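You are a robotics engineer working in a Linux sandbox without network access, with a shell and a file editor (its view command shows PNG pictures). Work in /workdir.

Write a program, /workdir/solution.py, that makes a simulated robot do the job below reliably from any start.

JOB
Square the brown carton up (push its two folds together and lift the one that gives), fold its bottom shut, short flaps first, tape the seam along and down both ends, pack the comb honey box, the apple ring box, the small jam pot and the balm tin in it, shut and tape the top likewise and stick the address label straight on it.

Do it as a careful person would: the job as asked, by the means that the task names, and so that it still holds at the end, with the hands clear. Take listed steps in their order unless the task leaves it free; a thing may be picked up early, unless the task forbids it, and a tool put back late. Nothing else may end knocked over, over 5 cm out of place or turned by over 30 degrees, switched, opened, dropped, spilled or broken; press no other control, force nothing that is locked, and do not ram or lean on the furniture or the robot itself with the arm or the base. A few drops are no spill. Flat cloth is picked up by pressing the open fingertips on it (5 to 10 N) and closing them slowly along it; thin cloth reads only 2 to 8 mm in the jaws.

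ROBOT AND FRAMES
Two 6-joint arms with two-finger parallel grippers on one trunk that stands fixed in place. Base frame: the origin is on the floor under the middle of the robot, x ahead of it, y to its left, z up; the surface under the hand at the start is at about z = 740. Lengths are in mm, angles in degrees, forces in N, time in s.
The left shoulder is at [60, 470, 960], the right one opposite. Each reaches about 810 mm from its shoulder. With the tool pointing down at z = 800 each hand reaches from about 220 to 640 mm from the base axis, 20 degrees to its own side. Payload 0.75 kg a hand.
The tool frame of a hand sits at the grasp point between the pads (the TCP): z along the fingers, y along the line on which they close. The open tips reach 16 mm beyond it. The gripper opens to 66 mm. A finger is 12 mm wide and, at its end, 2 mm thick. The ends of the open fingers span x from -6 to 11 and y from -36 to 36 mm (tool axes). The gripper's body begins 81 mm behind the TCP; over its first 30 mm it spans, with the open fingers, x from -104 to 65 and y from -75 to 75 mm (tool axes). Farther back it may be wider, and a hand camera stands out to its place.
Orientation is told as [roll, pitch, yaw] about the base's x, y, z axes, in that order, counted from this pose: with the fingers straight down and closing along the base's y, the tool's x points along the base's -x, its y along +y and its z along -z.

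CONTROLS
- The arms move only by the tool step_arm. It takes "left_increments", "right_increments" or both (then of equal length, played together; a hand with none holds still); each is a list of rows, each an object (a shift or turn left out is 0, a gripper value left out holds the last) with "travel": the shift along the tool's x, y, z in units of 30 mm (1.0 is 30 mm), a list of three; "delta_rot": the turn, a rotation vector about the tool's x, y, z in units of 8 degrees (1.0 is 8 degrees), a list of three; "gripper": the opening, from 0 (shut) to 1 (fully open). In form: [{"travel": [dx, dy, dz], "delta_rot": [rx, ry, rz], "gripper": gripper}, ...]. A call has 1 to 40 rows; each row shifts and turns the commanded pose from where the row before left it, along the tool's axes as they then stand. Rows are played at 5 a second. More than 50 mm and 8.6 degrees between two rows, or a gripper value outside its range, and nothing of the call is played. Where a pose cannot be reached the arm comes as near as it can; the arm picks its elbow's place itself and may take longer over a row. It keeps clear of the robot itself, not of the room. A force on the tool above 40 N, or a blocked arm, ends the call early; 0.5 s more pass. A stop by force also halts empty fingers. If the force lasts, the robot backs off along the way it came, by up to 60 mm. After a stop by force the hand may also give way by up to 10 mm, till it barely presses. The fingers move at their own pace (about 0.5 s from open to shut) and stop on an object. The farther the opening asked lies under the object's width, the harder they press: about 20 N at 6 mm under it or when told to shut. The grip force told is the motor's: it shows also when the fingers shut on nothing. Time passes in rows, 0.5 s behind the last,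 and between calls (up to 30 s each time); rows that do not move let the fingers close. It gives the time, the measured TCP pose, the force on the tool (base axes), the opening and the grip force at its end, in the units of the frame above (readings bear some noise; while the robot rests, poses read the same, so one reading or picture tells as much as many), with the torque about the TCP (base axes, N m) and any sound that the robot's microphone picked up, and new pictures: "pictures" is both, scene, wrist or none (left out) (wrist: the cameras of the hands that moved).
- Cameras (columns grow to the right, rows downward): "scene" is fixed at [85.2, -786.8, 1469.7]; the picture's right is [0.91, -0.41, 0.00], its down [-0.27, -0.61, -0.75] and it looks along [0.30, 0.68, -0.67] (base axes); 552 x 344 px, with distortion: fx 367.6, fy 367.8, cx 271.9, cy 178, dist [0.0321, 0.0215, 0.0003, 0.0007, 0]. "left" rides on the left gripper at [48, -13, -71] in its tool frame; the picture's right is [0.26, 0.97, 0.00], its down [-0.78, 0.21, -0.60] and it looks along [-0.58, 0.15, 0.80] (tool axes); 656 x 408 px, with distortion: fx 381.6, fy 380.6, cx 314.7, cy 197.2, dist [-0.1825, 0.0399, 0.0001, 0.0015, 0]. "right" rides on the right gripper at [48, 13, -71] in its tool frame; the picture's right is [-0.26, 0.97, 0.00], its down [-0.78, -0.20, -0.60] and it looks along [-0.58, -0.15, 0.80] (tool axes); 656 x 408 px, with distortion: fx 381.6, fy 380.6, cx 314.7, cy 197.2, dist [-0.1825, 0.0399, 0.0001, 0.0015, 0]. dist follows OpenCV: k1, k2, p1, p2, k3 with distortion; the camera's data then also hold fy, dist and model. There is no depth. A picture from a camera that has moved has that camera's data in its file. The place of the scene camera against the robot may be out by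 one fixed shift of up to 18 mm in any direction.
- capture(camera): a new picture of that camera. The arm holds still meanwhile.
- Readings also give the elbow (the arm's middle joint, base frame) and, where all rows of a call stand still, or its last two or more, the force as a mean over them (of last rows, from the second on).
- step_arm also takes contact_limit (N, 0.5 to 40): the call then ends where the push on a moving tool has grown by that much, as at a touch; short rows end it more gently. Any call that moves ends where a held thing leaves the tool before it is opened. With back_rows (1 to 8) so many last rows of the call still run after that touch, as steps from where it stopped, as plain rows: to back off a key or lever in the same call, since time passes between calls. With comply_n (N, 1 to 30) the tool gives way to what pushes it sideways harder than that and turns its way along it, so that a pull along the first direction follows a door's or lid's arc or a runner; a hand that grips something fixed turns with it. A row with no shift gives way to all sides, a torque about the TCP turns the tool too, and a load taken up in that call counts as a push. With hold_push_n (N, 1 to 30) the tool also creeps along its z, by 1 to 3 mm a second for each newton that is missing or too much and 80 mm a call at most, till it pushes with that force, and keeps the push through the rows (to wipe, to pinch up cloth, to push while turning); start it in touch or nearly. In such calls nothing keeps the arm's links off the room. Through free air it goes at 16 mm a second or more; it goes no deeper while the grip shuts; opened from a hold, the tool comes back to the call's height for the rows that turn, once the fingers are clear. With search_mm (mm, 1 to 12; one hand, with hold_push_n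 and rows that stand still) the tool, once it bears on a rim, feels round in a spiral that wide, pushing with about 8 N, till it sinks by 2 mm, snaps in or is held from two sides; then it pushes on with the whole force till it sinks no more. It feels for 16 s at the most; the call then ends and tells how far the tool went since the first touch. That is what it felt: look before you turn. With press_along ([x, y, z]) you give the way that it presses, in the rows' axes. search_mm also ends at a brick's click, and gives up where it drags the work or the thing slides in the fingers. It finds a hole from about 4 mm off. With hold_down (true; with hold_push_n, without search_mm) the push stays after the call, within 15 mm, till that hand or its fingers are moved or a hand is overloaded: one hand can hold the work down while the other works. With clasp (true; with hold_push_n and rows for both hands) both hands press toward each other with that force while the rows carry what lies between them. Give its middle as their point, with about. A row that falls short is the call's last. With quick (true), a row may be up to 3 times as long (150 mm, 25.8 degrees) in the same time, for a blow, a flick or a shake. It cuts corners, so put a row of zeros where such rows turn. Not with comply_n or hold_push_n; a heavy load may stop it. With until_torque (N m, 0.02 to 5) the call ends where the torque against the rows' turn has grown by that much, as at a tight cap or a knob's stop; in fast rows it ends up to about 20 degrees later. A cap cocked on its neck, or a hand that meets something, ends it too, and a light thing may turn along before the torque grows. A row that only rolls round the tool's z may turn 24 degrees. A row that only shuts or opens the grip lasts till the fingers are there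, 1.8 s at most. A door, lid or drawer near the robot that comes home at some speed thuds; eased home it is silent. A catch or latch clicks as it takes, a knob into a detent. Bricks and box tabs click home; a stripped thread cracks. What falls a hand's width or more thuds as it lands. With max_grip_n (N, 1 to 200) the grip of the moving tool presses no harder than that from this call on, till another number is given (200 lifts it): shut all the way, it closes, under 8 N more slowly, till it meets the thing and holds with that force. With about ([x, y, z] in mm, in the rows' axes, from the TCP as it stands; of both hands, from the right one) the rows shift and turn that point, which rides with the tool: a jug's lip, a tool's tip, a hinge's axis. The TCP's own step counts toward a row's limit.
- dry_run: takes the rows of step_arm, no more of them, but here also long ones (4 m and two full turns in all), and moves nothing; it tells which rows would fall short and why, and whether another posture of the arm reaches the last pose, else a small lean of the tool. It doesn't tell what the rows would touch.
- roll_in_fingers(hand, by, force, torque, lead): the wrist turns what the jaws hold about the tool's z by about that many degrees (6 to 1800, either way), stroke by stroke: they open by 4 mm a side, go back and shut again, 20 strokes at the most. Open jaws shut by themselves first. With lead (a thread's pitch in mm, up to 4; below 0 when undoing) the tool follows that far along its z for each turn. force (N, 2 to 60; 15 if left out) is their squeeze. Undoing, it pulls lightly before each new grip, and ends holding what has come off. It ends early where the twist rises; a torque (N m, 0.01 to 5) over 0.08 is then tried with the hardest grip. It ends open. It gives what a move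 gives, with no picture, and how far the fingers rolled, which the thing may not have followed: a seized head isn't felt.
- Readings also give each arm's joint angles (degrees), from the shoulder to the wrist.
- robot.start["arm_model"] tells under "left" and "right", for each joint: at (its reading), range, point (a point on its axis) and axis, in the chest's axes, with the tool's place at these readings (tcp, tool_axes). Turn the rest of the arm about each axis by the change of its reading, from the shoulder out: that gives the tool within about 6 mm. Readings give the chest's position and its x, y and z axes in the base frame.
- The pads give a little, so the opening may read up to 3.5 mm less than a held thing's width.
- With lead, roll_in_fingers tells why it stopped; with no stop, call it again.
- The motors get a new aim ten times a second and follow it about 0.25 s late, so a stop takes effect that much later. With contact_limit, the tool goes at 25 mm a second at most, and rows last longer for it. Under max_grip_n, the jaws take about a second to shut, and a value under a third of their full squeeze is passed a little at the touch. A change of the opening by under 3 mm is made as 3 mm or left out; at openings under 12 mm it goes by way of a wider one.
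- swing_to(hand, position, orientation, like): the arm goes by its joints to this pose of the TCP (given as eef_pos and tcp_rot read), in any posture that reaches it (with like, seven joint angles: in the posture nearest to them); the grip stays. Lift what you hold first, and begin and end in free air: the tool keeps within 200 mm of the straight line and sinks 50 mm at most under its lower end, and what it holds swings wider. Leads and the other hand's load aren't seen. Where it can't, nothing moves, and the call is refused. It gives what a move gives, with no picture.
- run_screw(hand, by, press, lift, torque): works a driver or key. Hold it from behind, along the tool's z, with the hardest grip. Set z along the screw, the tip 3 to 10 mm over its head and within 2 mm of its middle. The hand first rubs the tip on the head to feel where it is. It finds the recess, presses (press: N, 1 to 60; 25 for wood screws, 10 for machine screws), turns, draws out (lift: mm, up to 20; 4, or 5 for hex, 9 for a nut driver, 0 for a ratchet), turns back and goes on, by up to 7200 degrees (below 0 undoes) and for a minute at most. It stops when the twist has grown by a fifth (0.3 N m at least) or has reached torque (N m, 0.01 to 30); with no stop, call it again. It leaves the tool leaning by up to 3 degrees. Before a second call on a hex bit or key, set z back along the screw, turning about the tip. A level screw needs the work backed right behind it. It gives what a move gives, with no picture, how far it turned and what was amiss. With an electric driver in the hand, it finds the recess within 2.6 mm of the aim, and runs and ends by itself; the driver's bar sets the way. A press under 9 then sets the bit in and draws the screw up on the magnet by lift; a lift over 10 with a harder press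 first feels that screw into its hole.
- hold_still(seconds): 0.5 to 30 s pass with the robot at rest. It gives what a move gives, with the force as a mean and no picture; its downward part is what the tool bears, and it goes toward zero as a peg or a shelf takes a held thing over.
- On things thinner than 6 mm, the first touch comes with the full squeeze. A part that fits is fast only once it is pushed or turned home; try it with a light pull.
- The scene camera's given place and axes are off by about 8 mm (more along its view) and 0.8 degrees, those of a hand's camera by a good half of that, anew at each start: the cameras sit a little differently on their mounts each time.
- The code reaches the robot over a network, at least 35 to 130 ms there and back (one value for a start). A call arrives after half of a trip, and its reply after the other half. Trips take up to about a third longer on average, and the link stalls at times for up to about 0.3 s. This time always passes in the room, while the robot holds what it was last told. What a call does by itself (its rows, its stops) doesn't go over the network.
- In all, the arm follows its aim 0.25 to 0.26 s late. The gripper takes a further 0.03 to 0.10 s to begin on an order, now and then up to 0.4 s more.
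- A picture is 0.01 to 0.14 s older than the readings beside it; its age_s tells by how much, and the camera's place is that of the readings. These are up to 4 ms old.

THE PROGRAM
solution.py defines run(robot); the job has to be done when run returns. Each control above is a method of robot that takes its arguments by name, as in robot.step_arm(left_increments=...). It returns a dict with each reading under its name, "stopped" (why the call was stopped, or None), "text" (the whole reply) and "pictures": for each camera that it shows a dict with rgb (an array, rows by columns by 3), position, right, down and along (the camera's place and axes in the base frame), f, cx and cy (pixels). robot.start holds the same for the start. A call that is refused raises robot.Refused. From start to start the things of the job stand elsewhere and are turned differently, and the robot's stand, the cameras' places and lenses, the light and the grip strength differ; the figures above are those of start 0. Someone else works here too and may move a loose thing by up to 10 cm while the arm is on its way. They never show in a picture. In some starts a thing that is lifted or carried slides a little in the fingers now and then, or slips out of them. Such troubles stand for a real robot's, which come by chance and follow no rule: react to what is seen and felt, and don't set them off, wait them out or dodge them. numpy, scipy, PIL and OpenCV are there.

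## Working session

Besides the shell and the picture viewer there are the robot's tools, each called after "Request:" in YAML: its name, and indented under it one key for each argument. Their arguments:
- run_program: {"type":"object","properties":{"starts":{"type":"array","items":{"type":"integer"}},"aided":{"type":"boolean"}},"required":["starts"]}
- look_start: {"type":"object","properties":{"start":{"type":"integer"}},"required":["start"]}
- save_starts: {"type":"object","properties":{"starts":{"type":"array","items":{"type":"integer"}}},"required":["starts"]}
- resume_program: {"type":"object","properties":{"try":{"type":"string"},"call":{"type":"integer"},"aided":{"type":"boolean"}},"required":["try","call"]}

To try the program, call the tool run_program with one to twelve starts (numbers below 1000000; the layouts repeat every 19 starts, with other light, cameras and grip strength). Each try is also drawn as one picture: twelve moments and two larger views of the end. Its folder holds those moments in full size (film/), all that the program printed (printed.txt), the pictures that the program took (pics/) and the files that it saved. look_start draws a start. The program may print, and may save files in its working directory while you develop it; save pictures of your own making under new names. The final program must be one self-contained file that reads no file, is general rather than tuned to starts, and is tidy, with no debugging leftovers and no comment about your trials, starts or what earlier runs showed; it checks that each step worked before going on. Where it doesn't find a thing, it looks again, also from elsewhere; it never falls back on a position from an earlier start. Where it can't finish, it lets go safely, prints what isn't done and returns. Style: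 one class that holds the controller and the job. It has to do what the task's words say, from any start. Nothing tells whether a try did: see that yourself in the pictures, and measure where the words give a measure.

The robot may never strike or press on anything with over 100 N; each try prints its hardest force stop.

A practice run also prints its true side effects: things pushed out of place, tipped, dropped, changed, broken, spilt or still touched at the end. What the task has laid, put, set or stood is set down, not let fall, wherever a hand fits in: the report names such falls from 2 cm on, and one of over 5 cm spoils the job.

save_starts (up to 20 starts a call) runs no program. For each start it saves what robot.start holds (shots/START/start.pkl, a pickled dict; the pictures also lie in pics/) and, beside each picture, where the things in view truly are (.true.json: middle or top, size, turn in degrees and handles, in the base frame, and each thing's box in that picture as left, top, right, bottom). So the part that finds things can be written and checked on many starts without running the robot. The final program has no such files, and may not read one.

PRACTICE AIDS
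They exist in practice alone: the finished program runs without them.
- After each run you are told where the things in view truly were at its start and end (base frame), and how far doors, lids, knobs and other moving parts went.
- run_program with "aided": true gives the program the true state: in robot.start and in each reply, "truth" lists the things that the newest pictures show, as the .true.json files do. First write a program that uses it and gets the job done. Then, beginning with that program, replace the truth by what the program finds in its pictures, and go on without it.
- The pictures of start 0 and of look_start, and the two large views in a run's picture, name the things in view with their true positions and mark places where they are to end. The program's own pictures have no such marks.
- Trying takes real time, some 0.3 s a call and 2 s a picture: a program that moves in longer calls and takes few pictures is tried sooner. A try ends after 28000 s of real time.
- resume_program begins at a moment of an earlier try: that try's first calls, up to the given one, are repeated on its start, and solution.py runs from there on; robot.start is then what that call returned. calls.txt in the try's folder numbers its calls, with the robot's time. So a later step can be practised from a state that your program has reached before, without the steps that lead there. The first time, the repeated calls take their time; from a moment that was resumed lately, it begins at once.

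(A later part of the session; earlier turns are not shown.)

```bash
cd /workdir && cat src/a_head.py src/b_motion.py
```

```text
"""Square a carton up, tape its bottom, pack it, tape its top and label it.

Lengths are in mm and angles in degrees. Poses are true poses in the base frame: the errors of the joint
readings and of the camera mounts are measured on the flat carton first and taken out from then on.
"""
import copy
import itertools
import re
from types import SimpleNamespace

import cv2
import numpy as np
from scipy.spatial.transform import Rotation

HANDS = ('left', 'right')
X, Y, Z = np.eye(3)
TABLE, OPEN, STAND_EDGE = 740., 66., 172.
WORK_PLACE, WORK_YAW = (375., -203.), -69.
LYING_PLACES, LYING_YAW = ((405., -213.), (405., -240.), (380., -250.), (425., -240.)), -80.
LENGTH, WIDTH, FLAP, CARD = 240., 170., 85., 4.
SPRUNG, SHUT = (52, 88, 52, 88), (90, 90, 90, 90)
LEFT_SKEWS, RIGHT_SKEWS = (-12, -17, -7, -22, -27, 7, 12, 17, 22), (0, 6, -6, 12, -12, 18, -18)
OPENING_STYLES = ((0, 15, -15, 30, -30), (0, 20, -20, 35, -35)) * 2
JOINT_RANGE = np.array([[-175, 175], [-104, 70], [2, 178], [-175, 175], [-105, 126], [-175, 175]])
SURVEY = {
    'left': [(39, 21, 55, 11, 113, 28), (40, 10, 89, 18, 94, 23), (23, 47, 66, 79, 89, 50), (35, -7, 129, 95, 52, 33),
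             (71, 18, 94, -15, 22, 146), (69, 22, 78, -18, 66, -21), (48, 15, 94, 5, 30, -105), (29, 33, 78, 45, 59, -151),
             (43, 19, 68, 37, 85, 87), (23, 22, 63, 34, 79, 83), (9, 11, 77, 29, 82, 82), (16, -12, 104, 32, 88, 82)],
    'right': [(24, 7, 76, 13, 113, 12), (-5, 3, 92, -11, 105, -19), (-50, 8, 128, 55, 96, 49), (13, 24, 88, 33, 80, 124),
              (40, -3, 106, 2, 91, 9), (-2, 26, 86, 25, 103, -68), (27, 2, 111, 5, 55, -143), (-42, -12, 138, 32, 73, -136),
              (-46, -6, 97, 22, 108, 44), (-38, 22, 60, 26, 112, 44), (-10, 18, 66, 27, 113, 41), (16, 31, 39, 16, 107, 32)]}
REST = {'left': (45, -5, 90, 0, 80, 0), 'right': (20, -12, 92, 0, 85, 0)}
JOINT_WEIGHT = np.array([1, 1, .8, .4, .5, .25])
GRIPPER_BALLS = [(0, -54, -94, 25), (0, 54, -94, 25), (0, 0, -105, 34), (40, 0, -95, 28), (-80, 0, -106, 29),
                 (-42, 0, -118, 26), (0, 0, -150, 38), (0, 0, -200, 42)]
STAND = [((-300, 150), (-620, 620), (700, 805)), ((-160, -40), (-60, 60), (800, 1800)),
         ((15, 105), (425, 515), (800, 990)), ((15, 105), (-515, -425), (800, 990))]
TOOL_DOWN = np.diag([-1., 1., -1.])
TOOL_IN_WRIST = np.array([[0, 0, 1.], [0, 1, 0], [-1, 0, 0]])
GOODS = {'comb honey box': (85, 56, 30), 'apple ring box': (88, 52, 36), 'small jam pot': (48, 48, 39), 'balm tin': (54, 54, 26)}
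LABEL, LABEL_TOP = (114., 76.), 815.
COLOURS = {
    'white': lambda tone: ramp(np.abs(tone.warm + .01), .11, .06) * ramp(np.abs(tone.green), .06, .03) * ramp(tone.light, 140, 180),
    'grey': lambda tone: ramp(np.abs(tone.warm + .04), .13, .08) * ramp(tone.light, 165, 130),
    'tinted': lambda tone: 1 - COLOURS['white'](tone),
    'yellow': lambda tone: ramp(tone.warm, .04, .12) * ramp(tone.green, .02, .045),
    'green': lambda tone: ramp(tone.green, .04, .09) * ramp(tone.warm, .2, .12),
    'blue': lambda tone: ramp(tone.warm, -.16, -.24),
    'red': lambda tone: ramp(tone.green, -.06, -.14),
    'orange': lambda tone: ramp(tone.warm, .3, .4) * ramp(tone.green, -.1, -.05),
    'table': lambda tone: ramp(tone.warm, -.04, -.09) * ramp(tone.warm, -.28, -.22) * ramp(np.abs(tone.green), .06, .03)}
NEAR_AREA, FAR_AREA = ((480, -200), (300, 680)), ((660, -200), (180, 400))
PATTERNS = {
    'comb honey box': ([(30, 'white', (0, 0, 26, 17), None), (30, 'yellow', (0, 0, 42.5, 28), (0, 0, 27, 18)),
                        (30, 'table', (0, 0, 58, 44), (0, 0, 43, 29))], (0, 180), NEAR_AREA),
    'apple ring box': ([(36, 'white', (0, 0, 29, 17), None), (36, 'green', (0, 0, 44, 26), (0, 0, 30, 18)),
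                        (36, 'table', (0, 0, 60, 42), (0, 0, 45, 27))], (0, 180), NEAR_AREA),
    'small jam pot': ([(39, 'white', (0, 0, 19, 12), None), (39, 'yellow', (0, 0, 24, 24, 24), (0, 0, 19, 13)),
                       (39, 'table', (0, 0, 40, 40, 40), (0, 0, 25, 25, 25))], (0, 180), NEAR_AREA),
    'balm tin': ([(26, 'white', (0, 0, 20, 13), None), (26, 'blue', (0, 0, 27, 27, 27), (0, 0, 21, 14)),
                  (26, 'table', (0, 0, 43, 43, 43), (0, 0, 28, 28, 28))], (0, 180), NEAR_AREA),
    'tape gun': ([(58, 'red', (37, 10, 37, 37, 37), None), (54, 'orange', (37, 10, 55, 55, 55), (37, 10, 39, 39, 39)),
                  (44, 'red', (-92, -17, 61, 13), None), (40, 'table', (-102, -17, 66, 30), (-92, -17, 62, 14))], (-180, 180), NEAR_AREA),
    'label feeder': ([(75, 'white', (0, 0, 57, 38), None), (75, 'grey', (26, 0, 52, 56), (0, 0, 58, 39)),
                      (75, 'tinted', (0, 0, 65, 46), (0, 0, 57, 38))], (-88, 90), NEAR_AREA),
    'leaflet': ([(12, 'white', (16, 0, 16, 205), None), (12, 'table', (-16, 0, 16, 205), None),
                 (12, 'table', (5, 0, 20, 245), (5, 0, 21, 213))], (-56, 60), FAR_AREA)}
ROLLER, PRESS_SWAY = np.array([141.5, -50.5, 0]), -8.
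GUN_BALLS = [(38, 33, 0, 38), (14, 12, 0, 38), (62, 12, 0, 38), (38, -18, 0, 38), (92, -22, 0, 35), (120, -38, 0, 32), (141, -50, 0, 28),
             (-70, -17, 0, 20), (-105, -17, 0, 20), (-140, -17, 0, 20)]
GUN_TAPE = [np.array([(x + radius * np.cos(angle), y + radius * np.sin(angle), z) for x, y, radius in discs
                      for angle in np.arange(16) * np.pi / 8 for z in (-24, 24)])
            for discs in ([(38, 10, 53.5)], [(86, 28, 1), (141.5, -50.5, 12.5)])]
GUN_GRIP = np.array([-51.5, -17, -5]), TOOL_DOWN @ Rotation.from_euler('y', -36, degrees=True).as_matrix()


def vec(*values):
    return np.array(values, float)


def unit(v):
    return np.asarray(v, float) / np.linalg.norm(v)


def cos(degrees):
    return np.cos(np.radians(degrees))


def sin(degrees):
    return np.sin(np.radians(degrees))


def turn(axis, degrees):
    """Rotation matrix about a unit axis."""
    return cv2.Rodrigues(np.asarray(axis, float) * np.radians(degrees))[0]


def turn_vector(rotation):
    return np.degrees(Rotation.from_matrix(rotation).as_rotvec())


def frame(z, x=None, y=None):
    """Axes with the given z and an x or y as near to the given one as can be."""
    z = unit(z)
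    y = unit(np.cross(z, np.cross(y, z) if x is None else x))
    return np.column_stack([np.cross(y, z), y, z])


def wrap(degrees, period=360.):
    return (degrees + period / 2) % period - period / 2


def shoulder(hand):
    return vec(60, 470 if hand == 'left' else -470, 960)


def elbow(hand, q):
    return shoulder(hand) + turn(Z, q[0] * (-1 if hand == 'left' else 1)) @ turn(Y, q[1]) @ vec(59.5, 0, 300)


def forward(hand, q):
    """Tool position and axes for six joint angles."""
    side = -1 if hand == 'left' else 1
    lower = turn(Z, side * q[0]) @ turn(Y, q[1] + q[2] - 90)
    wrist = lower @ turn(X, side * q[3]) @ turn(Y, q[4]) @ turn(X, side * q[5])
    return elbow(hand, q) + 300 * lower[:, 0] + 200 * wrist[:, 0], wrist @ TOOL_IN_WRIST


def inverse(hand, position, axes, like=None):
    """Joint angles for a tool pose, in the posture nearest to like; None beyond reach."""
    side = -1 if hand == 'left' else 1
    wrist = position - 200 * axes[:, 2] - shoulder(hand)
    out, span, upper = np.hypot(*wrist[:2]), np.linalg.norm(wrist), np.hypot(59.5, 300)
    if not 50 < span < upper + 299:
        return None
    heading = np.degrees(np.arctan2(wrist[1], wrist[0]))
    lean = np.arctan2(out, wrist[2]) - np.arccos((upper ** 2 + span ** 2 - 300 ** 2) / (2 * upper * span))
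    dip = np.degrees(np.arctan2(upper * np.cos(lean) - wrist[2], out - upper * np.sin(lean)))
    lift = np.degrees(lean - np.arctan2(59.5, 300))
    m = (turn(Z, heading) @ turn(Y, dip)).T @ axes @ TOOL_IN_WRIST.T
    roll, bend, spin = np.degrees([np.arctan2(m[1, 0], -m[2, 0]), np.arccos(np.clip(m[0, 0], -1, 1)),
                                   np.arctan2(m[0, 1], m[0, 2])])
    arm = side * heading, lift, dip + 90 - lift
    postures = [vec(*arm, side * roll, bend, side * spin),
                vec(*arm, wrap(side * roll + 180), -bend, wrap(side * spin + 180))]
    return postures[0] if like is None else min(postures, key=lambda q: np.abs(q - like).sum())


def joint_margin(q):
    return -np.inf if q is None else np.minimum(q - JOINT_RANGE[:, 0], JOINT_RANGE[:, 1] - q).min()


def ramp(value, none, full):
    """From 0 to 1 as the value goes from none to full."""
    return np.clip((value - none) / (full - none), 0, 1)


def beyond(points, x, y, half_length, half_width, rounding=0.):
    """How far points lie outside a flat box with round corners; below zero inside it."""
    over = np.abs(points - (x, y)) - (half_length - rounding, half_width - rounding)
    return np.linalg.norm(np.maximum(over, 0), axis=-1) + np.minimum(over.max(axis=-1), 0) - rounding


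def block(xs, ys, zs):
    """The corners of a box."""
    return np.array([(x, y, z) for x in xs for y in ys for z in zs], float)


def blend(first, second, share):
    """Axes that lie part of the way between two others."""
    return first @ turn(turn_vector(first.T @ second), share)


def pointing(heading, pitch, roll=0.):
    """Tool axes that point along a heading and dip by pitch; without roll the jaws lie level and the camera hangs below."""
    return turn(Z, heading) @ turn(Y, pitch) @ TOOL_IN_WRIST @ turn(Z, roll)


def ski(point, normal, heading, opening, overlap):
    """The pose that lays the fingers' flat side on a point, facing against normal, with the ends overlap past it."""
    along = turn(Z, heading) @ X
    axes = frame(along - Z * (along @ normal) / normal[2], x=-normal) @ turn(Y, 11.5)
    return tip(point, axes, opening, (8 + .2 * overlap, 0, 17 - overlap))


def tip(point, axes, opening=None, at=(3, 0, 17)):
    """The pose that puts a spot of the tool, by default the fingers' ends, at a point."""
    return point - axes @ vec(*at), axes, opening


class CartonJob:
    """The controller of both arms and the job that they do."""

    def __init__(self, robot):
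        self.robot = robot
        self.reading = dict(robot.start)
        self.offset = {hand: np.zeros(6) for hand in HANDS}
        self.mount_error = {name: np.zeros(6) for name in HANDS + ('scene',)}
        self.balance = {name: np.ones(3) for name in self.mount_error}
        self.stand = self.boxes([block(*part) for part in STAND])
        self.load = {hand: [] for hand in HANDS}
        self.sounds = []
        self.mount, self.things, self.places = {}, {}, {}
        self.carton = self.table = self.gun_home = self.label_grip = self.in_hand = self.style = self.rehearsal = None
        self.aim, self.goal, self.drift, self.trim = {}, {}, {}, {}
        for hand in HANDS:
            self.restart_aim(hand)
            position, axes = self.read_pose(hand)
            picture = robot.start['pictures'][hand]
            self.mount[hand] = axes.T @ (picture['position'] - position), axes.T @ self.picture_axes(picture)

    # ---------------------------------------------------------------- moving the arms

    def read_pose(self, hand):
        axes = Rotation.from_euler('xyz', self.reading[hand + '_tcp_rot'], degrees=True).as_matrix() @ TOOL_DOWN
        return vec(*self.reading[hand + '_eef_pos']), axes

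    def read_joints(self, hand):
        rounded = vec(*self.reading[hand + '_joint angles'])[[0, 1, 3, 4, 5, 6]]
        fine = inverse(hand, *self.read_pose(hand), rounded)
        return rounded if fine is None or np.abs(fine - rounded).max() > .2 else (fine + rounded) / 2

    def pose(self, hand):
        """Where the tool truly is."""
        return forward(hand, self.read_joints(hand) + self.offset[hand])

    def goal_pose(self, hand):
        return forward(hand, self.goal[hand] + self.offset[hand])

    def force(self, hand):
        return vec(*self.reading[hand + '_ft_force'])

    def opening(self, hand):
        return self.reading[hand + '_grip_width']

    def restart_aim(self, hand):
        """The robot's commanded pose is the measured one, as it is after a stop."""
        self.aim[hand] = self.read_pose(hand)
        self.goal[hand] = self.read_joints(hand)
        self.drift[hand] = np.zeros(6)
        self.trim[hand] = np.zeros(6)

    def anchor(self, hand):
        """Tell the arm to stay where it is."""
        self.restart_aim(hand)
        self.command(hand, *forward(hand, self.goal[hand] + self.lead(hand, self.goal[hand], 0)))

    def command(self, hand, position, axes):
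        """Give an arm its commanded pose as an absolute one, so that it is known again after a stop."""
        angles = Rotation.from_matrix(axes @ TOOL_DOWN).as_euler('xyz', degrees=True)
        try:
            self.reading.update(self.robot.swing_to(hand=hand, position=position.tolist(), orientation=angles.tolist(),
                                                    like=self.reading[hand + '_joint angles']))
            self.aim[hand] = position, axes
        except self.robot.Refused:
            self.restart_aim(hand)

    def lead(self, hand, q, drift):
        """How far the command has to be ahead of the joints to make up for their sag and friction."""
        position, axes = forward(hand, q)
        reach = np.hypot(*(position - 130 * axes[:, 2] - shoulder(hand))[:2])
        ahead = vec(.17, .2 + .0019 * reach, .42, .28, .26, .25) * drift - vec(0, .0026 * reach, .55, -.1, -.1, 0)
        if hand == 'right' and self.in_hand:
            weight = (30 * X - self.in_hand[0]) @ self.in_hand[1]
            heights = [(p + r @ weight)[2] for p, r in (forward(hand, q + nudge) for nudge in np.eye(6))]
            ahead += vec(0, .06, .05, .27, .2, .2) * (heights - (position + axes @ weight)[2])
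        return ahead

    def play(self, tracks, pictures='none', **options):
        """Play rows of (joint goal, opening) for one or both hands, leading sag and friction. True if not stopped."""
        if self.rehearsal:
            return self.rehearse_rows(tracks)
        aims = {hand: [] for hand in tracks}
        for hand, track in tracks.items():
            goal, drift, trim = self.goal[hand], self.drift[hand], self.trim[hand]
            for q, opening in track:
                drift = np.clip(drift + (q - goal) / .25, -1, 1)
                trim = trim * np.exp(-np.abs(q - goal).max() / 25)
                goal = q
                aims[hand].append((*forward(hand, q + trim + self.lead(hand, q, drift)), opening, (goal, drift, trim)))
        rows = []
        last = {hand: self.aim[hand] for hand in tracks}
        for step in zip(*aims.values()):
            step = dict(zip(aims, step))
            shift = {hand: step[hand][0] - last[hand][0] for hand in step}
            swing = {hand: turn_vector(last[hand][1].T @ step[hand][1]) for hand in step}
            parts = int(max(max(np.linalg.norm(shift[hand]) / 49, np.linalg.norm(swing[hand]) / 8.5) for hand in step)) + 1
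            for _ in range(parts):
                rows.append({})
                for hand, (_, _, opening, state) in step.items():
                    position, axes = last[hand]
                    row = {'travel': (axes.T @ shift[hand] / parts / 30).tolist(), 'delta_rot': (swing[hand] / parts / 8).tolist()}
                    if opening is not None:
                        row['gripper'] = float(opening / OPEN)
                    last[hand] = position + shift[hand] / parts, axes @ turn(swing[hand], 1 / parts)
                    rows[-1][hand] = row, last[hand], state
        while rows:
            increments = {hand + '_increments': [row[hand][0] for row in rows[:40]] for hand in tracks}
            reply = self.robot.step_arm(pictures='none' if rows[40:] else pictures, **increments, **options)
            self.reading.update(reply)
            self.sounds += re.findall('rip|snap', reply.get('heard') or '')
            slipped = re.search(r'row (\d+).*held thing', self.reading['stopped'] or '')
            if not slipped and (self.reading['stopped'] or 'out of reach' in self.reading['text']):
                for hand in HANDS if self.reading['stopped'] else tracks:
                    self.anchor(hand)
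                return False
            played = max(1, min(int(slipped[1]) if slipped else 40, len(rows)))
            for hand in tracks:
                _, self.aim[hand], (self.goal[hand], self.drift[hand], self.trim[hand]) = rows[played - 1][hand]
            for hand in HANDS if slipped else ():
                self.command(hand, *self.aim[hand])
            rows = rows[played:]
        return True

    def eased(self, hand, track, rest):
        """A track that slows down before its end and then rests."""
        before, (last, opening) = track[-2][0] if len(track) > 1 else self.goal[hand], track[-1]
        return track[:-1] + [(before + share * (last - before), opening) for share in (.6, .88)] + track[-1:] * (1 + rest)

    def move(self, left=None, right=None, speed=150., spin=36., rest=0, **options):
        """Move in straight lines through waypoints (position, axes[, opening]); both hands keep in step."""
        ways = {hand: way if isinstance(way, list) else [way] for hand, way in zip(HANDS, (left, right)) if way is not None}
        tracks = {hand: [] for hand in ways}
        here = {hand: self.goal_pose(hand) for hand in ways}
        for index in range(max(map(len, ways.values()))):
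            legs = {}
            for hand, way in ways.items():
                position, axes, opening = (*way[min(index, len(way) - 1)], None)[:3]
                position = here[hand][0] if position is None else position
                axes = here[hand][1] if axes is None else axes
                legs[hand] = position - here[hand][0], turn_vector(here[hand][1].T @ axes), opening
            count = int(5 * max(max(np.linalg.norm(shift) / speed, np.linalg.norm(swing) / spin)
                                for shift, swing, _ in legs.values()) - 1e-6) + 1
            for hand, (shift, swing, opening) in legs.items():
                position, axes = here[hand]
                for share in np.arange(1, count + 1) / count:
                    here[hand] = position + share * shift, axes @ turn(swing, share)
                    before = (tracks[hand][-1][0] if tracks[hand] else self.goal[hand]) + self.offset[hand]
                    q = inverse(hand, *here[hand], before)
                    if joint_margin(q) < 0 or np.abs(q - before).max() > 70:
                        raise RuntimeError(f'the {hand} arm cannot reach {here[hand][0].round()}')
                    tracks[hand].append((q - self.offset[hand], opening))
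        return self.play({hand: self.eased(hand, track, rest) for hand, track in tracks.items()}, **options)

    def move_both(self, pairs, **options):
        return self.move(*map(list, zip(*pairs)), **options)

    def shift(self, hand, by, opening=None, **options):
        return self.move(**{hand: (self.goal_pose(hand)[0] + by, None, opening)}, **options)

    def grip(self, hand, opening, **options):
        return self.play({hand: [(self.goal[hand], opening)] * 5}, **options)

    def move_joints(self, left=None, right=None, opening=None, rest=0, speed=220., **options):
        """Move by the joints through lists of true joint angles."""
        ways = {hand: np.atleast_2d(way) - self.offset[hand] for hand, way in zip(HANDS, (left, right)) if way is not None}
        tracks = {hand: [] for hand in ways}
        here = {hand: self.goal[hand] for hand in ways}
        for index in range(max(map(len, ways.values()))):
            legs = {hand: way[min(index, len(way) - 1)] - here[hand] for hand, way in ways.items()}
            count = 1
            for hand, leg in legs.items():
                poses = [forward(hand, here[hand] + leg * share) for share in np.linspace(0, 1, 11)]
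                for (p0, r0), (p1, r1) in zip(poses, poses[1:]):
                    count = max(count, int(50 * np.linalg.norm(p1 - p0) / speed) + 1,
                                int(50 * np.linalg.norm(turn_vector(r0.T @ r1)) / 40) + 1, int(np.abs(leg).max() / 14) + 1)
            for hand, leg in legs.items():
                tracks[hand] += [(here[hand] + leg * share, opening) for share in np.arange(1, count + 1) / count]
                here[hand] = here[hand] + leg
        return self.play({hand: self.eased(hand, track, rest) for hand, track in tracks.items()}, **options)

    def feel_down(self, *hands):
        """Lower the finger ends in small steps till they rest on something. Gives the height at which each hand feels it."""
        def height(hand):
            position, axes = self.goal_pose(hand) if self.rehearsal else self.pose(hand)
            return (position + block((-2, 8), vec(-1, 1) * (self.opening(hand) / 2 + 2), [17]) @ axes.T)[:, 2].min()

        if self.rehearsal:
            return [height(hand) - 9 for hand in hands]
        lags, free, going = dict.fromkeys(hands, 0.), {}, hands
        for _ in range(12):
            before = {hand: height(hand) for hand in going}
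            if going:
                self.move(**{hand: (self.goal_pose(hand)[0] - 2.5 * Z, None) for hand in going}, rest=1)
            lags = {hand: lags[hand] + 2.5 - (before[hand] - height(hand)) for hand in going}
            going = [hand for hand in going if (lags[hand] < 3 or before[hand] - height(hand) > 1.2)
                     and self.force(hand)[2] < free.setdefault(hand, self.force(hand)[2]) + 11]
        return [height(hand) for hand in hands]

    def settle(self, *hands, tolerance=1.5):
        """Trim the commands till the tools rest within tolerance of their goals."""
        for _ in range(3):
            off = [hand for hand in hands if np.linalg.norm(self.pose(hand)[0] - self.goal_pose(hand)[0]) > tolerance]
            if not off or self.rehearsal:
                return
            for hand in off:
                error = self.goal[hand] - self.read_joints(hand)
                error[np.abs(error) < vec(.08, .08, .1, .3, .3, .6)] = 0
                sliding = self.drift[hand] * np.sign(error) > .9
                self.trim[hand] = self.trim[hand] + .8 * error * sliding
                self.drift[hand] = np.where(error == 0, self.drift[hand], np.sign(error))
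            self.play({hand: [(self.goal[hand], None)] * 3 for hand in off})
```

```bash
cd /workdir && cat src/e_room.py src/h_flaps.py src/j_turn.py
```

```text
    # ---------------------------------------------------------------- keeping clear of things

    def arm_balls(self, hand, q, opening):
        """Balls (x, y, z, radius) that cover an arm: its fingers (the first eight), the rest of it, and its load."""
        position, axes = forward(hand, q)
        balls = [(3, side * (opening / 2 + out), z, radius) for side in (-1, 1)
                 for out, z, radius in ((2, 11, 7), (5, -8, 12), (11, -32, 19), (12, -60, 22))]
        balls = np.array(balls + GRIPPER_BALLS + self.load[hand], float)
        balls[:, :3] = position + balls[:, :3] @ axes.T
        forearm = np.linspace(position - 200 * axes[:, 2], elbow(hand, q), 6)[1:]
        return np.vstack([balls[:16], np.column_stack([forearm, np.full(5, 40.)]), balls[16:]])

    @staticmethod
    def boxes(solids):
        """Middles, axes and half sizes of boxes that are given by their corners."""
        solids = np.array(solids).reshape(-1, 8, 3)
        edges = (solids[:, [4, 2, 1]] - solids[:, :1]).transpose(0, 2, 1)
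        sizes = np.linalg.norm(edges, axis=1)
        return solids.mean(axis=1), edges / sizes[:, None], sizes / 2

    @staticmethod
    def gap(balls, boxes):
        """The least distance between balls and boxes."""
        middles, axes, halves = boxes
        over = np.abs((balls[None, :, :3] - middles[:, None]) @ axes) - halves[:, None]
        return (np.linalg.norm(np.maximum(over, 0), axis=2) + np.minimum(over.max(axis=2), 0) - balls[:, 3]).min(initial=np.inf)

    def obstacles(self, *leave_out):
        return self.boxes([solid for name, solids in self.things.items() if name not in leave_out for solid in solids])

    def clearance(self, name):
        """How far a thing is from the others."""
        own, others = self.things[name], [solid for other, solids in self.things.items() if other != name for solid in solids]
        return min(self.gap(np.pad(np.vstack(a), ((0, 0), (0, 1))), self.boxes(b)) for a, b in ((own, others), (others, own)))

    def room(self, q, balls, obstacles, other=None):
        """The least room, in mm or degrees, to the joints' ends, the robot's stand, the table, things and the other arm."""
        least = min(joint_margin(q) - 3, q[2] - 22, q[4] - 10, self.gap(balls, self.stand) - 38, self.gap(balls, obstacles),
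                    (balls[8:21, 2] - balls[8:21, 3]).min() - TABLE - 5)
        if other is not None:
            apart = np.linalg.norm(balls[:, None, :3] - other[None, :, :3], axis=2) - balls[:, 3:] - other[:, 3]
            least = min(least, apart[:21, :21].min() - 20, apart.min() - 10)
        return least

    def leeway(self, left=None, right=None, touch=()):
        """The least room along poses (position, axes[, opening]). The fingers and their load may touch the named things."""
        ways = {hand: way if isinstance(way, list) else [way] for hand, way in zip(HANDS, (left, right)) if way is not None}
        others, touched = self.obstacles(*touch), self.obstacles(*(set(self.things) - set(touch)))
        least, before = np.inf, {}
        for index in range(max(map(len, ways.values()))):
            other = None
            for hand, way in ways.items():
                position, axes, opening = (*way[min(index, len(way) - 1)], None)[:3]
                q = inverse(hand, position, axes)
                if q is None or np.abs(q - before.get(hand, q)).max() > 100:
                    return -1000. + index
                balls = self.arm_balls(hand, q, self.opening(hand) if opening is None else opening)
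                least = min(least, self.room(q, balls, others, other), self.gap(balls[8:21], touched))
                before[hand], other = q, balls
        return least

    def rehearse_rows(self, tracks):
        """Follow rows in thought alone, and note the least room that each arm has on them."""
        obstacles, least = self.obstacles(*self.rehearsal.touch), dict.fromkeys(tracks, np.inf)
        for step in list(zip(*tracks.values()))[::-2][::-1]:
            for hand, (q, opening) in zip(tracks, step):
                self.goal[hand] = q
                self.reading[hand + '_grip_width'] = self.opening(hand) if opening is None else opening
            joints = {hand: self.goal[hand] + self.offset[hand] for hand in HANDS}
            balls = {hand: self.arm_balls(hand, joints[hand], self.opening(hand)) for hand in HANDS}
            for hand in tracks:
                least[hand] = min(least[hand], self.room(joints[hand], balls[hand], obstacles, balls[HANDS[hand == 'left']]))
        self.rehearsal.rooms += least.values()
        return True

    def rehearse(self, action, style, touch):
        """Go through an action on a copy of the job that moves nothing. Gives how cramped it is and its least room."""
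        twin = copy.copy(self)
        twin.goal, twin.things, twin.places, twin.load, twin.reading = map(dict, (self.goal, self.things, self.places, self.load, self.reading))
        twin.rehearsal = SimpleNamespace(touch=touch, rooms=[])
        try:
            getattr(twin, action.__name__)(*style)
        except RuntimeError:
            return 1e9 - len(twin.rehearsal.rooms), -np.inf
        return np.exp(-np.maximum(twin.rehearsal.rooms, -40) / 3).sum(), min(twin.rehearsal.rooms)

    def best_style(self, action, *choices, touch=('carton',)):
        """The values that leave an action the most room, one from each list of choices; earlier ones are preferred."""
        known = {}

        def cost(picks):
            if picks not in known:
                known[picks] = self.rehearse(action, [row[pick] for row, pick in zip(choices, picks)], touch)
            return known[picks][0] + .02 * sum(picks)

        picks = (0,) * len(choices)
        for index in list(range(len(choices))) * 3:
            picks = min((picks[:index] + (pick,) + picks[index + 1:] for pick in range(len(choices[index]))), key=cost)
        return known[picks][1], [row[pick] for row, pick in zip(choices, picks)]

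    def perform(self, action, *choices, **options):
        """Do an action in the style that leaves it the most room."""
        room, style = self.best_style(action, *choices, **options)
        if room < -8:
            raise RuntimeError('there is no room to ' + action.__name__.replace('_', ' '))
        return action(*style)

    def travel(self, hand, position, axes, opening=None, **options):
        """Take an arm through free air to a pose, by the shortest of many ways that keeps clear of everything."""
        start, goal = self.goal[hand] + self.offset[hand], inverse(hand, position, axes)
        if joint_margin(goal) < 0:
            raise RuntimeError(f'the {hand} arm cannot reach {position.round()}')
        if self.rehearsal:
            return self.play({hand: [(goal - self.offset[hand], opening)]})
        width = max(self.opening(hand), opening or 0)
        partner = HANDS[hand == 'left']
        other = self.arm_balls(partner, self.goal[partner] + self.offset[partner], self.opening(partner))
        obstacles, legs = self.obstacles(), {}

        def room(q):
            balls = self.arm_balls(hand, q, width)
            return min(self.room(q, balls, obstacles, other), (balls[:, 2] - balls[:, 3]).min() - TABLE)

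        def leg(a, b):
            key = a.tobytes(), b.tobytes()
            if key not in legs:
                steps = np.linspace(a, b, int(np.abs((b - a) * JOINT_WEIGHT).max() / 2.5) + 3)
                legs[key] = min(room(q) - min(12, ends + 1.5 * min(np.abs(q - start).max(), np.abs(q - goal).max())) for q in steps)
            return legs[key]

        def detours(q):
            place, turned = forward(hand, q)
            home = unit((shoulder(hand) - place) * (1, 1, 0))
            shifts = [Z * 50, Z * 120, Z * 190, -60 * turned[:, 2], Z * 90 - 70 * turned[:, 2], Z * 70 + home * 90, Z * 150 + home * 130]
            return [[]] + [[q] for q in (inverse(hand, place + shift, turned) for shift in shifts) if joint_margin(q) > 3]

        ends = min(room(start), room(goal)) - 2
        ways = [[start, *first, *middle, *last, goal] for first in detours(start) for last in detours(goal)
                for middle in ([], [vec(*REST[hand])], [np.r_[REST[hand][:3], (start + goal)[3:] / 2]])]
        ways.sort(key=lambda way: np.abs(np.diff(way, axis=0) * JOINT_WEIGHT).sum() + 5 * len(way))
        for shortfall in (0, -6):
            for way in ways:
                if all(leg(a, b) >= shortfall for a, b in zip(way, way[1:])):
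                    return self.move_joints(**{hand: way[1:]}, opening=opening, **options)
        raise RuntimeError(f'the {hand} arm finds no free way to {position.round()}')

    def drag(self, name, spot, shift, spin=0):
        """Slide a thing over the table with the finger ends pressed on a spot of its top. False if no hand has room to."""
        def way(swing, tilt):
            return [tip(spot + share * shift + up * Z, turn(Z, swing + share * spin) @ frame(-Z, x=X) @ turn(Y, tilt), 30 if spin else 16)
                    for share, up in ((0, 70), (0, 25), (0, 9), (0, -3), (1, -3), (1, 70))]

        own = self.things.pop(name)
        room, hand, poses = max(((min(15, self.leeway(**{hand: way(swing, tilt)})) - abs(tilt) / 3, hand, way(swing, tilt))
                                 for hand in HANDS[::-1] for swing in range(0, 360, 20) for tilt in (0, 9, -9)), key=lambda option: option[0])
        self.things[name] = own
        if room > 0:
            self.park(HANDS[hand == 'left'])
            self.travel(hand, *poses[0])
            self.move(**{hand: poses[1]}, rest=1)
            self.settle(hand)
            self.move(**{hand: poses[2]}, speed=30, rest=1)
            higher = (self.feel_down(hand)[0] - spot[2]) * Z
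            self.move(**{hand: [(position + higher, axes) for position, axes, _ in poses[3:5]]}, speed=35, spin=10, rest=1)
            self.move(**{hand: poses[5]})
        return room > 0

    def park(self, *hands):
        for hand in hands:
            if np.abs(self.goal[hand] + self.offset[hand] - REST[hand]).max() > 3:
                self.travel(hand, *forward(hand, REST[hand]))

    # ---------------------------------------------------------------- shutting the flaps

    @staticmethod
    def on_flap(heading, angle, out, along=0.):
        """A spot on the outside of the upper flap that folds toward heading, out from its crease, in the deck's frame."""
        reach, height = (87, 0) if heading % 180 else (122, -4)
        return turn(Z, heading) @ vec(out * sin(angle) - 2 * cos(angle) - reach, along, out * cos(angle) + 2 * sin(angle) + height)

    def crease_short_flaps(self, left_skew, right_skew):
        """Fold both short flaps in by pressing on their edges, which hardly shoves the carton."""
        def both(angle, press):
            slope, overlap = (np.interp(angle, (20, 40, 55, 70, 100), row) for row in ((-16, 0, 15, 25, 33), (26, 24, 22, 20, 18)))
            return [self.deck(*ski(self.on_flap(heading, angle, FLAP, askew) - press * Z, turn(Z, heading) @ turn(Y, slope) @ Z, heading + askew, 40, overlap))
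                    for heading, askew in ((0, left_skew), (180, right_skew))]

        for hand, pose in zip(HANDS, both(0, -35)):
            self.travel(hand, *pose)
        self.move(*both(0, -6))
        self.move_both([both(angle, press) for angle, press in ((0, 7), (8, 9), (16, 9), (25, 9), (40, 9), (55, 8), (70, 7), (82, 6), (94, 6))], speed=45)
        self.move_both([both(angle, -4) for angle in (80, 65, 50)] + [both(50, -70)], speed=90)
        self.note_carton(self.with_flaps(0, 47, 0, 47))

    def shut_flaps(self, left_skew, right_skew):
        """Hold both short flaps down, lever the front flap over them, fold the back flap, and keep the left hand on the seam."""
        def left(spot, press, pitch, opening=0, roll=0, skew=left_skew):
            return self.deck(*tip(spot - press * Z, pointing(skew, pitch, roll), opening, (8, 0, 17)))

        def corner(heading, angle, press, aside=0):
            roll = np.interp(angle, (16, 40, 55), (20, 8, 0))
            spot = self.on_flap(heading + 90, angle, FLAP, 117) - turn(Z, heading) @ vec(0, aside, press)
            return self.deck(*ski(spot, turn(Z, heading) @ turn(X, roll) @ turn(Y, -5) @ Z, heading + (right_skew if heading else left_skew), 0, 58))

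        def lever(spot, press, pitch=68, opening=OPEN):
            return self.deck(*tip(spot - press * Z, pointing(-90, pitch, 90), opening, (3, -opening / 2 - 1, 17)))

        def shorts(angle, press):
            return (left(self.on_flap(0, angle, np.interp(angle, (50, 90), (48, 31)), 30), press, 31, skew=max(left_skew, -12)),
                    lever(self.on_flap(180, angle, 62, 68), press))

        for hand, pose in zip(HANDS, shorts(45, -75)):
            self.travel(hand, *pose)
        self.move(*shorts(45, -5), speed=90)
        self.move_both([shorts(angle, press) for angle, press in ((60, 2), (75, 6), (90, 10))], speed=50)
        self.move(right=[lever(vec(60, -out, -2), 9, 68, opening) for out, opening in ((76, 56), (83, 46), (85, 38))], speed=25)
        self.move(right=[lever(vec(60, -85, -2), 9, pitch, opening) for pitch, opening in ((65, 30), (61, 22), (56, 14))], speed=25, spin=12)
        self.move(right=lever(vec(60, -85, -2), 9, 38, 14), spin=15)
        self.move([left(vec(-88, 30, 0), -75, 25, skew=max(left_skew, -12)), corner(0, 44, -25)], speed=90)
        self.move([corner(0, 44, -3), corner(0, 44, 12)], speed=40)
        self.move(right=[lever(vec(60, -out, up), 0, pitch, 44) for out, up, pitch in ((70, 0, 40), (35, 22, 50), (-5, 55, 62), (-20, 95, 76))], speed=70)
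        self.move([corner(0, 60, 14), corner(0, 75, 14), corner(0, 90, 14, 14)], speed=50)
        self.move(left(vec(-100, -50, 2), 22, 26, 0, 15), speed=50)
        self.note_carton(self.with_flaps(90, 90, 0, 90))
        self.travel('right', *corner(180, 0, -35))
        self.move(right=corner(180, 0, -6))
        self.move(right=[corner(180, angle, 15) for angle in (0, 8, 16, 25, 35, 45)], speed=45)
        self.move(right=[corner(180, 60, 13), corner(180, 75, 11), corner(180, 90, 10, 6)], speed=45)
        self.move([left(vec(-90, -14, 2), 12, 30, 0, 22), left(vec(-80, 0, 2), 14, 30, 28, 22), left(vec(-80, 0, 2), 32, 30, 28)], speed=40)
        self.shift('right', 90 * Z)
        self.shift('left', 90 * Z, speed=70)
        self.note_carton(self.with_flaps(*SPRUNG))

    def fold_flaps(self):
        """True once the long flaps lie over the short ones. They spring half open again till they are taped."""
        self.insist(self.set_upright)
        if self.carton.flaps[0, 1::2].min() < 30:
            self.perform(self.crease_short_flaps, LEFT_SKEWS, RIGHT_SKEWS)
            self.locate(*HANDS)
        self.perform(self.shut_flaps, LEFT_SKEWS, RIGHT_SKEWS)
        self.locate(*HANDS, or_else=[self.with_flaps(front, 55, back, 55) for front, back in ((0, 0), (50, 0))])
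        return self.carton.flaps[0].min() > 35

    # ---------------------------------------------------------------- turning the carton over

    def plan_lay_down(self, place):
        """The roomiest way to clasp the end walls and lay the carton on its back: room, place and each hand's poses.

        The hands stay about square to the walls, since only the fingers' very ends grip card.
        """
        start, end, first_yaw = self.carton.middle, vec(*place, TABLE + 89), self.carton_yaw()

        def clasp(side, roll, hinge, near, angle, gap=-10, up=0):
            share = angle / 90
            turned = turn(Z, first_yaw + (LYING_YAW - first_yaw) * share) @ turn(X, -angle)
            middle = start + (end - start) * share + Z * (up + 50 * sin(2 * angle))
            return tip(middle + turned @ vec(side * (124 + gap), -near, 10), turned @ frame(-side * X, x=Z) @ turn(Z, roll) @ turn(Y, hinge), 56)

        def way(hand, *style):
            poses = ([clasp(*style, 0, 28), clasp(*style, 0, 8), clasp(*style, 0)] + [clasp(*style, angle, up=25) for angle in range(0, 91, 15)]
                     + [clasp(*style, 90, up=2), clasp(*style, 90, 10), clasp(*style, 90, 30, 15)])
            return self.leeway(**{hand: poses}), poses

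        carton = self.things.pop('carton')
        ways = [max((way(hand, side, roll, hinge, near) for roll in range(0, 360, 15) for hinge in (0, -5) for near in (42, 30)), key=lambda way: way[0])
                for hand, side in zip(HANDS, (-1, 1))]
        self.things['carton'] = carton
        return min(ways[0][0], ways[1][0]), end, ways[0][1], ways[1][1]

    def nudge(self, heading, pitch):
        """Turn the carton a little to face the robot, by a push on the left end of its near wall."""
        def at(out):
            return self.deck(*tip(vec(-105, -89 - out, -60), pointing(heading, pitch), 0))

        self.travel('left', *at(25))
        self.move([at(-22), at(25)], speed=30)
        self.note_carton(self.changed(middle=self.carton.middle + 12 * self.carton.axes[:, 2], axes=turn(Z, -5) @ self.carton.axes))

    def lay_down(self):
        """Lay the carton on its back, open end to the robot. False if it had to be turned first."""
        plans = []
        for place in LYING_PLACES:
            plans.append(self.plan_lay_down(place))
            if plans[-1][0] > 6:
                break
        room, end, left, right = max(plans, key=lambda plan: plan[0])
        if room < 3 and self.carton_yaw() > -76:
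            self.perform(self.nudge, (30, 20, 10, 40, 0), (45, 30, 60))
            self.locate(*HANDS)
            return False
        if room < -5:
            raise RuntimeError('there is no room to lay the carton down')
        self.travel('left', *left[0])
        self.travel('right', *right[0])
        self.move(left[1], right[1], speed=60, rest=1)
        self.settle(*HANDS)
        self.move(left[2], right[2], speed=25, rest=1)
        self.move(left[3:-3], right[3:-3], speed=70, spin=24)
        self.move(left[-3], right[-3], speed=30, rest=1)
        self.move(left[-2:], right[-2:], speed=40)
        self.note_carton(self.shape(end, turn(Z, LYING_YAW), 90, [[0] * 4, [90] * 4]))
        return True
```

```bash
cd /workdir && cat dev/t66.py; cd dev; for k in 42 45 52 46 47 53; do ls -d ../runs/064_start$k 2>/dev/null; done; ls -d ../runs/064*; for d in ../runs/064*; do echo $d; grep -E "lags|tape|aim " $d/out.txt | cut -c1-260; done
```

```text
from lib import *
for d in sorted(glob.glob('/workdir/runs/' + sys.argv[1])):
    D = pickle.load(open(d + '/log.pkl', 'rb'))
    for name, m in D['marks'].items():
        if not name.startswith('aim_gun'): continue
        st = pickle.loads(m); s = CartonJob.__new__(CartonJob); s.__dict__.update(st)
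        if not s.in_hand: continue
        o, Dk = s.deck(0 * Z, np.eye(3))[:2]; out = ''
        for x in D['log']:
            if st['_n'] < x['n'] < st['_n'] + 22 and 'goal' in x and 'right' in x['tracks']:
                def rp(q):
                    p, R = forward('right', q + s.offset['right']); G = R @ s.in_hand[1].T; Gd = Dk.T @ G
                    return (p + R @ ((ROLLER - s.in_hand[0]) @ s.in_hand[1]) - o) @ Dk, np.degrees(np.arctan2(Gd[0, 0], -Gd[2, 0]))
                (g, l0), (p, l) = rp(x['goal']['right']), rp(rq(x['rep'], 'right'))
                if g[2] < 0 and (g[0] > 0) == (sys.argv[2] == 'R') and abs(g[0]) < 120 or abs(g[0] - 152) < 1 and sys.argv[2] == 'R':
                    out += f" {g[2]:.0f}:{p.round().astype(int)}l{l0:.0f}>{l:.0f}F{(vec(*x['rep']['right_ft_force']) @ Dk).round().astype(int)}" + ''.join(w[0] for w in (x['rep'].get('heard') or '').split(', ') if w)
        print(d[-2:], re.sub(' +', ' ', out).replace('[ ', '['))
../runs/064_start42
../runs/064_start45
../runs/064_start52
../runs/064_start53
../runs/064_start38
../runs/064_start39
../runs/064_start40
../runs/064_start41
../runs/064_start42
../runs/064_start45
../runs/064_start48
../runs/064_start50
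../runs/064_start52
../runs/064_start53
../runs/064_start54
../runs/064_start55
../runs/064_start38
  #94 find tape gun 0.50 [452 -642 109] err [50 -19 -82]
  #103 aim [-1 1 4] [-1 -1 -0] seen [60 8 98] true [61 9 97] [53 90 51 90]
  lags -3,1,1 16,2,7rrr 11,-2,-0r 7,8,13rrr -3,-0,-2rrr -11,-2,-7 -12,6,11SrS -2,-1,-5 -3,1,0
== run_tape #130 390s cpu35
  tape 30 30 31 31 31 32 32 32 31 31 31 31 31 32 23 23
== shut_and_tape_bottom #135 409s cpu36
../runs/064_start39
  #16 find tape gun 0.55 [492 -571 12] err [-3 1 2]
  #108 find tape gun 0.49 [504 -625 109] err [47 -15 -87]
  #118 aim [-0 1 6] [-2 -2 -1] seen [59 15 102] true [58 17 102] [53 90 51 90]
  lags -2,2,1 16,2,6rr 13,-2,-1r 8,7,13rrr -2,-1,-1rrr -12,-1,-7 -12,8,12SrS -2,-0,-3 -2,-0,0
== run_tape #145 416s cpu35
  tape 26 27 29 30 31 31 31 31 30 30 30 31 29 27 25 25
== shut_and_tape_bottom #150 435s cpu36
../runs/064_start40
  #14 find tape gun 0.87 [384 -592 1] err [-5 0 -0]
  #16 find tape gun 0.54 [383 -591 3] err [-6 1 2]
  #25 find tape gun 0.80 [379 -611 15] err [-7 1 -0]
  #171 find tape gun 0.85 [380 -612 14] err [-6 0 -1]
  #173 find tape gun 0.49 [431 -627 108] err [45 -15 -87]
  #182 aim [-1 1 0] [-1 -1 -0] seen [59 4 100] true [60 5 97] [53 90 52 90]
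  lags -3,2,2 15,1,6rr 9,-1,1 6,9,14rrr -2,-0,1rrr -11,-1,-5 -12,7,14SrS -2,-2,-2 -1,-0,2
== run_tape #211 573s cpu45
  tape 28 29 30 31 31 32 32 32 31 31 31 31 26 25 24 23
== shut_and_tape_bottom #216 592s cpu46
../runs/064_start41
    setup(s, False); steps(s, 'square_carton', 'shut_and_tape_bottom'); s.let_go()
../runs/064_start42
  #16 find tape gun 0.54 [414 -434 17] err [-3 1 2]
  #26 find tape gun 0.81 [403 -607 16] err [-5 2 -0]
  #118 find tape gun 0.84 [402 -608 15] err [-6 1 -1]
  #120 find tape gun 0.49 [466 -570 -164] err [58 39 -0]
  #130 find tape gun 0.75 [402 -610 17] err [-5 2 -0]
  #130 aim False []
  #131 find tape gun 0.75 [402 -610 17] err [-5 2 -0]
  #133 find tape gun 0.50 [465 -571 -162] err [58 41 1]
  #142 aim [-3 1 -1] [-1 -2 -1] seen [60 8 98] true [59 9 98] [52 90 51 90]
  lags -1,3,1 12,2,4 8,-0,-0 7,6,12rrr -0,-2,-2rrr -6,-0,-5 -10,8,11SrS -0,-1,-3 -2,2,0
== run_tape #171 473s cpu41
  tape 31 31 32 32 33 32 32 32 32 31 31 33 31 31 -0 -0
  #177 find tape gun 0.93 [408 -609 17] err [-6 2 -0]
  #179 find tape gun 0.48 [452 -555 -122] err [38 56 41]
  #189 aim [-4 2 -0] [-0 -1 -1] seen [61 2 96] true [61 3 97] [90 90 90 90]
  lags -1,1,0 11,3,4 8,-1,-2 7,6,11rrr -1,-1,-2rrr -7,-1,-7 -11,5,10SrS -1,-1,-4 -3,1,-0
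== run_tape2 #217 610s cpu47
  tape 31 31 32 32 32 32 32 32 32 31 31 32 32 31 1 0
  #223 find tape gun 0.93 [414 -608 17] err [-5 2 -0]
  #225 find tape gun 0.48 [478 -570 -163] err [59 40 -0]
  #236 aim [-3 2 4] [-0 -4 0] seen [59 15 97] true [61 15 97] [90 90 90 90]
  lags 0,2,1 14,1,6 9,-2,-1 11,7,12rr 0,-2,-2rrr -10,-1,-0S -12,5,18rS 1,-3,-3 -0,-0,-0
== run_tape3 #265 745s cpu53
  tape 32 31 32 32 32 32 33 32 32 31 31 33 31 30 -0 -1
The tape may not reach down both ends.
== shut_and_tape_bottom #270 763s cpu54
../runs/064_start45
  #176 find tape gun 0.48 [539 -570 -161] err [57 39 3]
  #185 aim [1 0 0] [-1 -1 -0] seen [60 5 103] true [62 7 102] [51 90 53 90]
  lags -2,2,1 14,1,5 8,-1,0 6,6,12rrr -1,-1,-1rrr -8,-0,-5 -9,7,11SrS -3,-0,-0 -2,1,-1
== run_tape #212 598s cpu41
  tape 28 30 31 32 32 32 32 33 32 31 31 31 36 35 -0 -1
  #220 find tape gun 0.48 [546 -575 -164] err [58 37 1]
  #231 aim [0 -0 -3] [-0 -1 -0] seen [59 1 101] true [60 3 100] [90 90 90 90]
  lags -3,2,1 13,1,4 8,-2,-1 6,6,12rrr -2,-2,-3rrr -8,-2,-7 -11,2,3SrS -2,-1,-4 -3,2,0
== run_tape2 #260 739s cpu48
  tape 29 31 32 32 32 32 33 33 32 31 31 32 36 35 1 -1
  #268 find tape gun 0.48 [553 -576 -163] err [59 38 3]
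  #277 aim [-0 -0 -3] [0 -1 -1] seen [61 -1 99] true [59 3 99] [90 90 90 90]
  lags -3,2,-0 14,0,4 8,-2,-1 7,6,11rrr -1,-2,-2rrr -8,-3,-6 -11,5,8SrS -3,-1,-4 -4,1,-0
== run_tape3 #306 878s cpu54
  tape 29 31 31 32 32 33 33 33 32 32 32 32 36 36 0 -1
The tape may not reach down both ends.
== shut_and_tape_bottom #311 898s cpu55
../runs/064_start48
  #16 find tape gun 0.53 [362 -503 6] err [1 -0 2]
  #118 find tape gun 0.49 [441 -611 -176] err [68 23 -2]
  #127 aim [-1 0 4] [0 -1 -0] seen [58 7 100] true [57 8 99] [52 90 52 90]
  lags -4,2,2 14,2,5r 9,-2,-2 7,6,12rrr -3,-3,-2rrr -9,-2,-6 -12,5,9SrS -4,-0,-4 -4,0,0
== run_tape #154 442s cpu36
  tape 31 31 32 32 32 32 32 32 31 31 31 35 31 31 23 21
== shut_and_tape_bottom #159 461s cpu37
../runs/064_start50
  #16 find tape gun 0.51 [364 -531 12] err [-1 -0 2]
    setup(s, False); steps(s, 'square_carton', 'shut_and_tape_bottom'); s.let_go()
../runs/064_start52
  #16 find tape gun 0.55 [348 -590 16] err [1 1 2]
  #120 find tape gun 0.50 [443 -632 -169] err [67 29 6]
  #131 aim [2 1 3] [-1 -2 -1] seen [57 10 104] true [58 10 102] [52 90 51 90]
  lags -3,1,1 12,3,6 7,-0,1 7,10,16rrr -4,0,-2rrr -8,-1,-4 -12,9,17SrS -3,-1,-2 -5,0,-0
== run_tape #157 475s cpu48
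  tape 0 31 32 32 32 32 32 32 31 31 31 31 -0 31 1 -1
  #165 find tape gun 0.49 [453 -636 -171] err [67 29 4]
  #176 aim [1 1 8] [-0 -5 -0] seen [58 25 101] true [59 25 100] [90 90 90 90]
  lags -2,1,2 12,2,4r 8,-2,-0 7,9,14rrr -3,-1,-1rrr -8,-2,-6r -6,1,1SrS -3,-0,-4 -3,-0,-0
== run_tape2 #204 616s cpu54
  tape 32 32 32 32 32 31 31 31 31 30 32 1 31 31 9 10
  #212 find tape gun 0.49 [466 -643 -172] err [68 27 4]
  #223 aim [1 1 3] [-1 -1 -1] seen [59 6 101] true [61 8 100] [90 90 90 90]
  start_tape room -inf [12]
carton', 'shut_and_tape_bottom'); s.let_go()
  File "solution.py", line 1900, in shut_and_tape_bottom
    self.insist(self.run_tape)
  File "solution.py", line 1546, in run_tape
    if not self.perform(self.start_tape, (12, 16, 8, 4)):
RuntimeError: there is no room to start tape
../runs/064_start53
  #114 find tape gun 0.50 [491 -646 105] err [51 -19 -85]
  #123 aim [-1 0 -2] [1 -1 0] seen [58 1 100] true [57 3 99] [51 90 52 90]
  lags -2,1,2 17,1,5rr 12,-1,-0r 7,8,14rrr -4,-0,-1rrr -21,-3,-9r -20,-1,1rS -2,-1,-4 -3,1,1
== run_tape #150 439s cpu41
  tape 28 29 31 31 31 31 31 31 31 30 31 34 33 32 24 23
== shut_and_tape_bottom #155 457s cpu41
../runs/064_start54
  #153 find tape gun 0.50 [546 -642 -160] err [63 40 4]
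  #162 aim [-0 -0 -5] [0 0 -0] seen [62 -7 101] true [63 -5 99] [50 90 52 90]
  lags -1,2,-0 17,1,6rr 13,-1,0 7,8,14rrr -2,1,-2rrr -19,-1,-7r -14,3,4rS -0,2,-5 -1,5,-0
== run_tape #193 540s cpu53
  tape 30 30 31 31 31 32 31 32 31 30 32 31 32 31 22 21
== shut_and_tape_bottom #198 558s cpu54
../runs/064_start55
    setup(s, False); steps(s, 'square_carton', 'shut_and_tape_bottom'); s.let_go()
```

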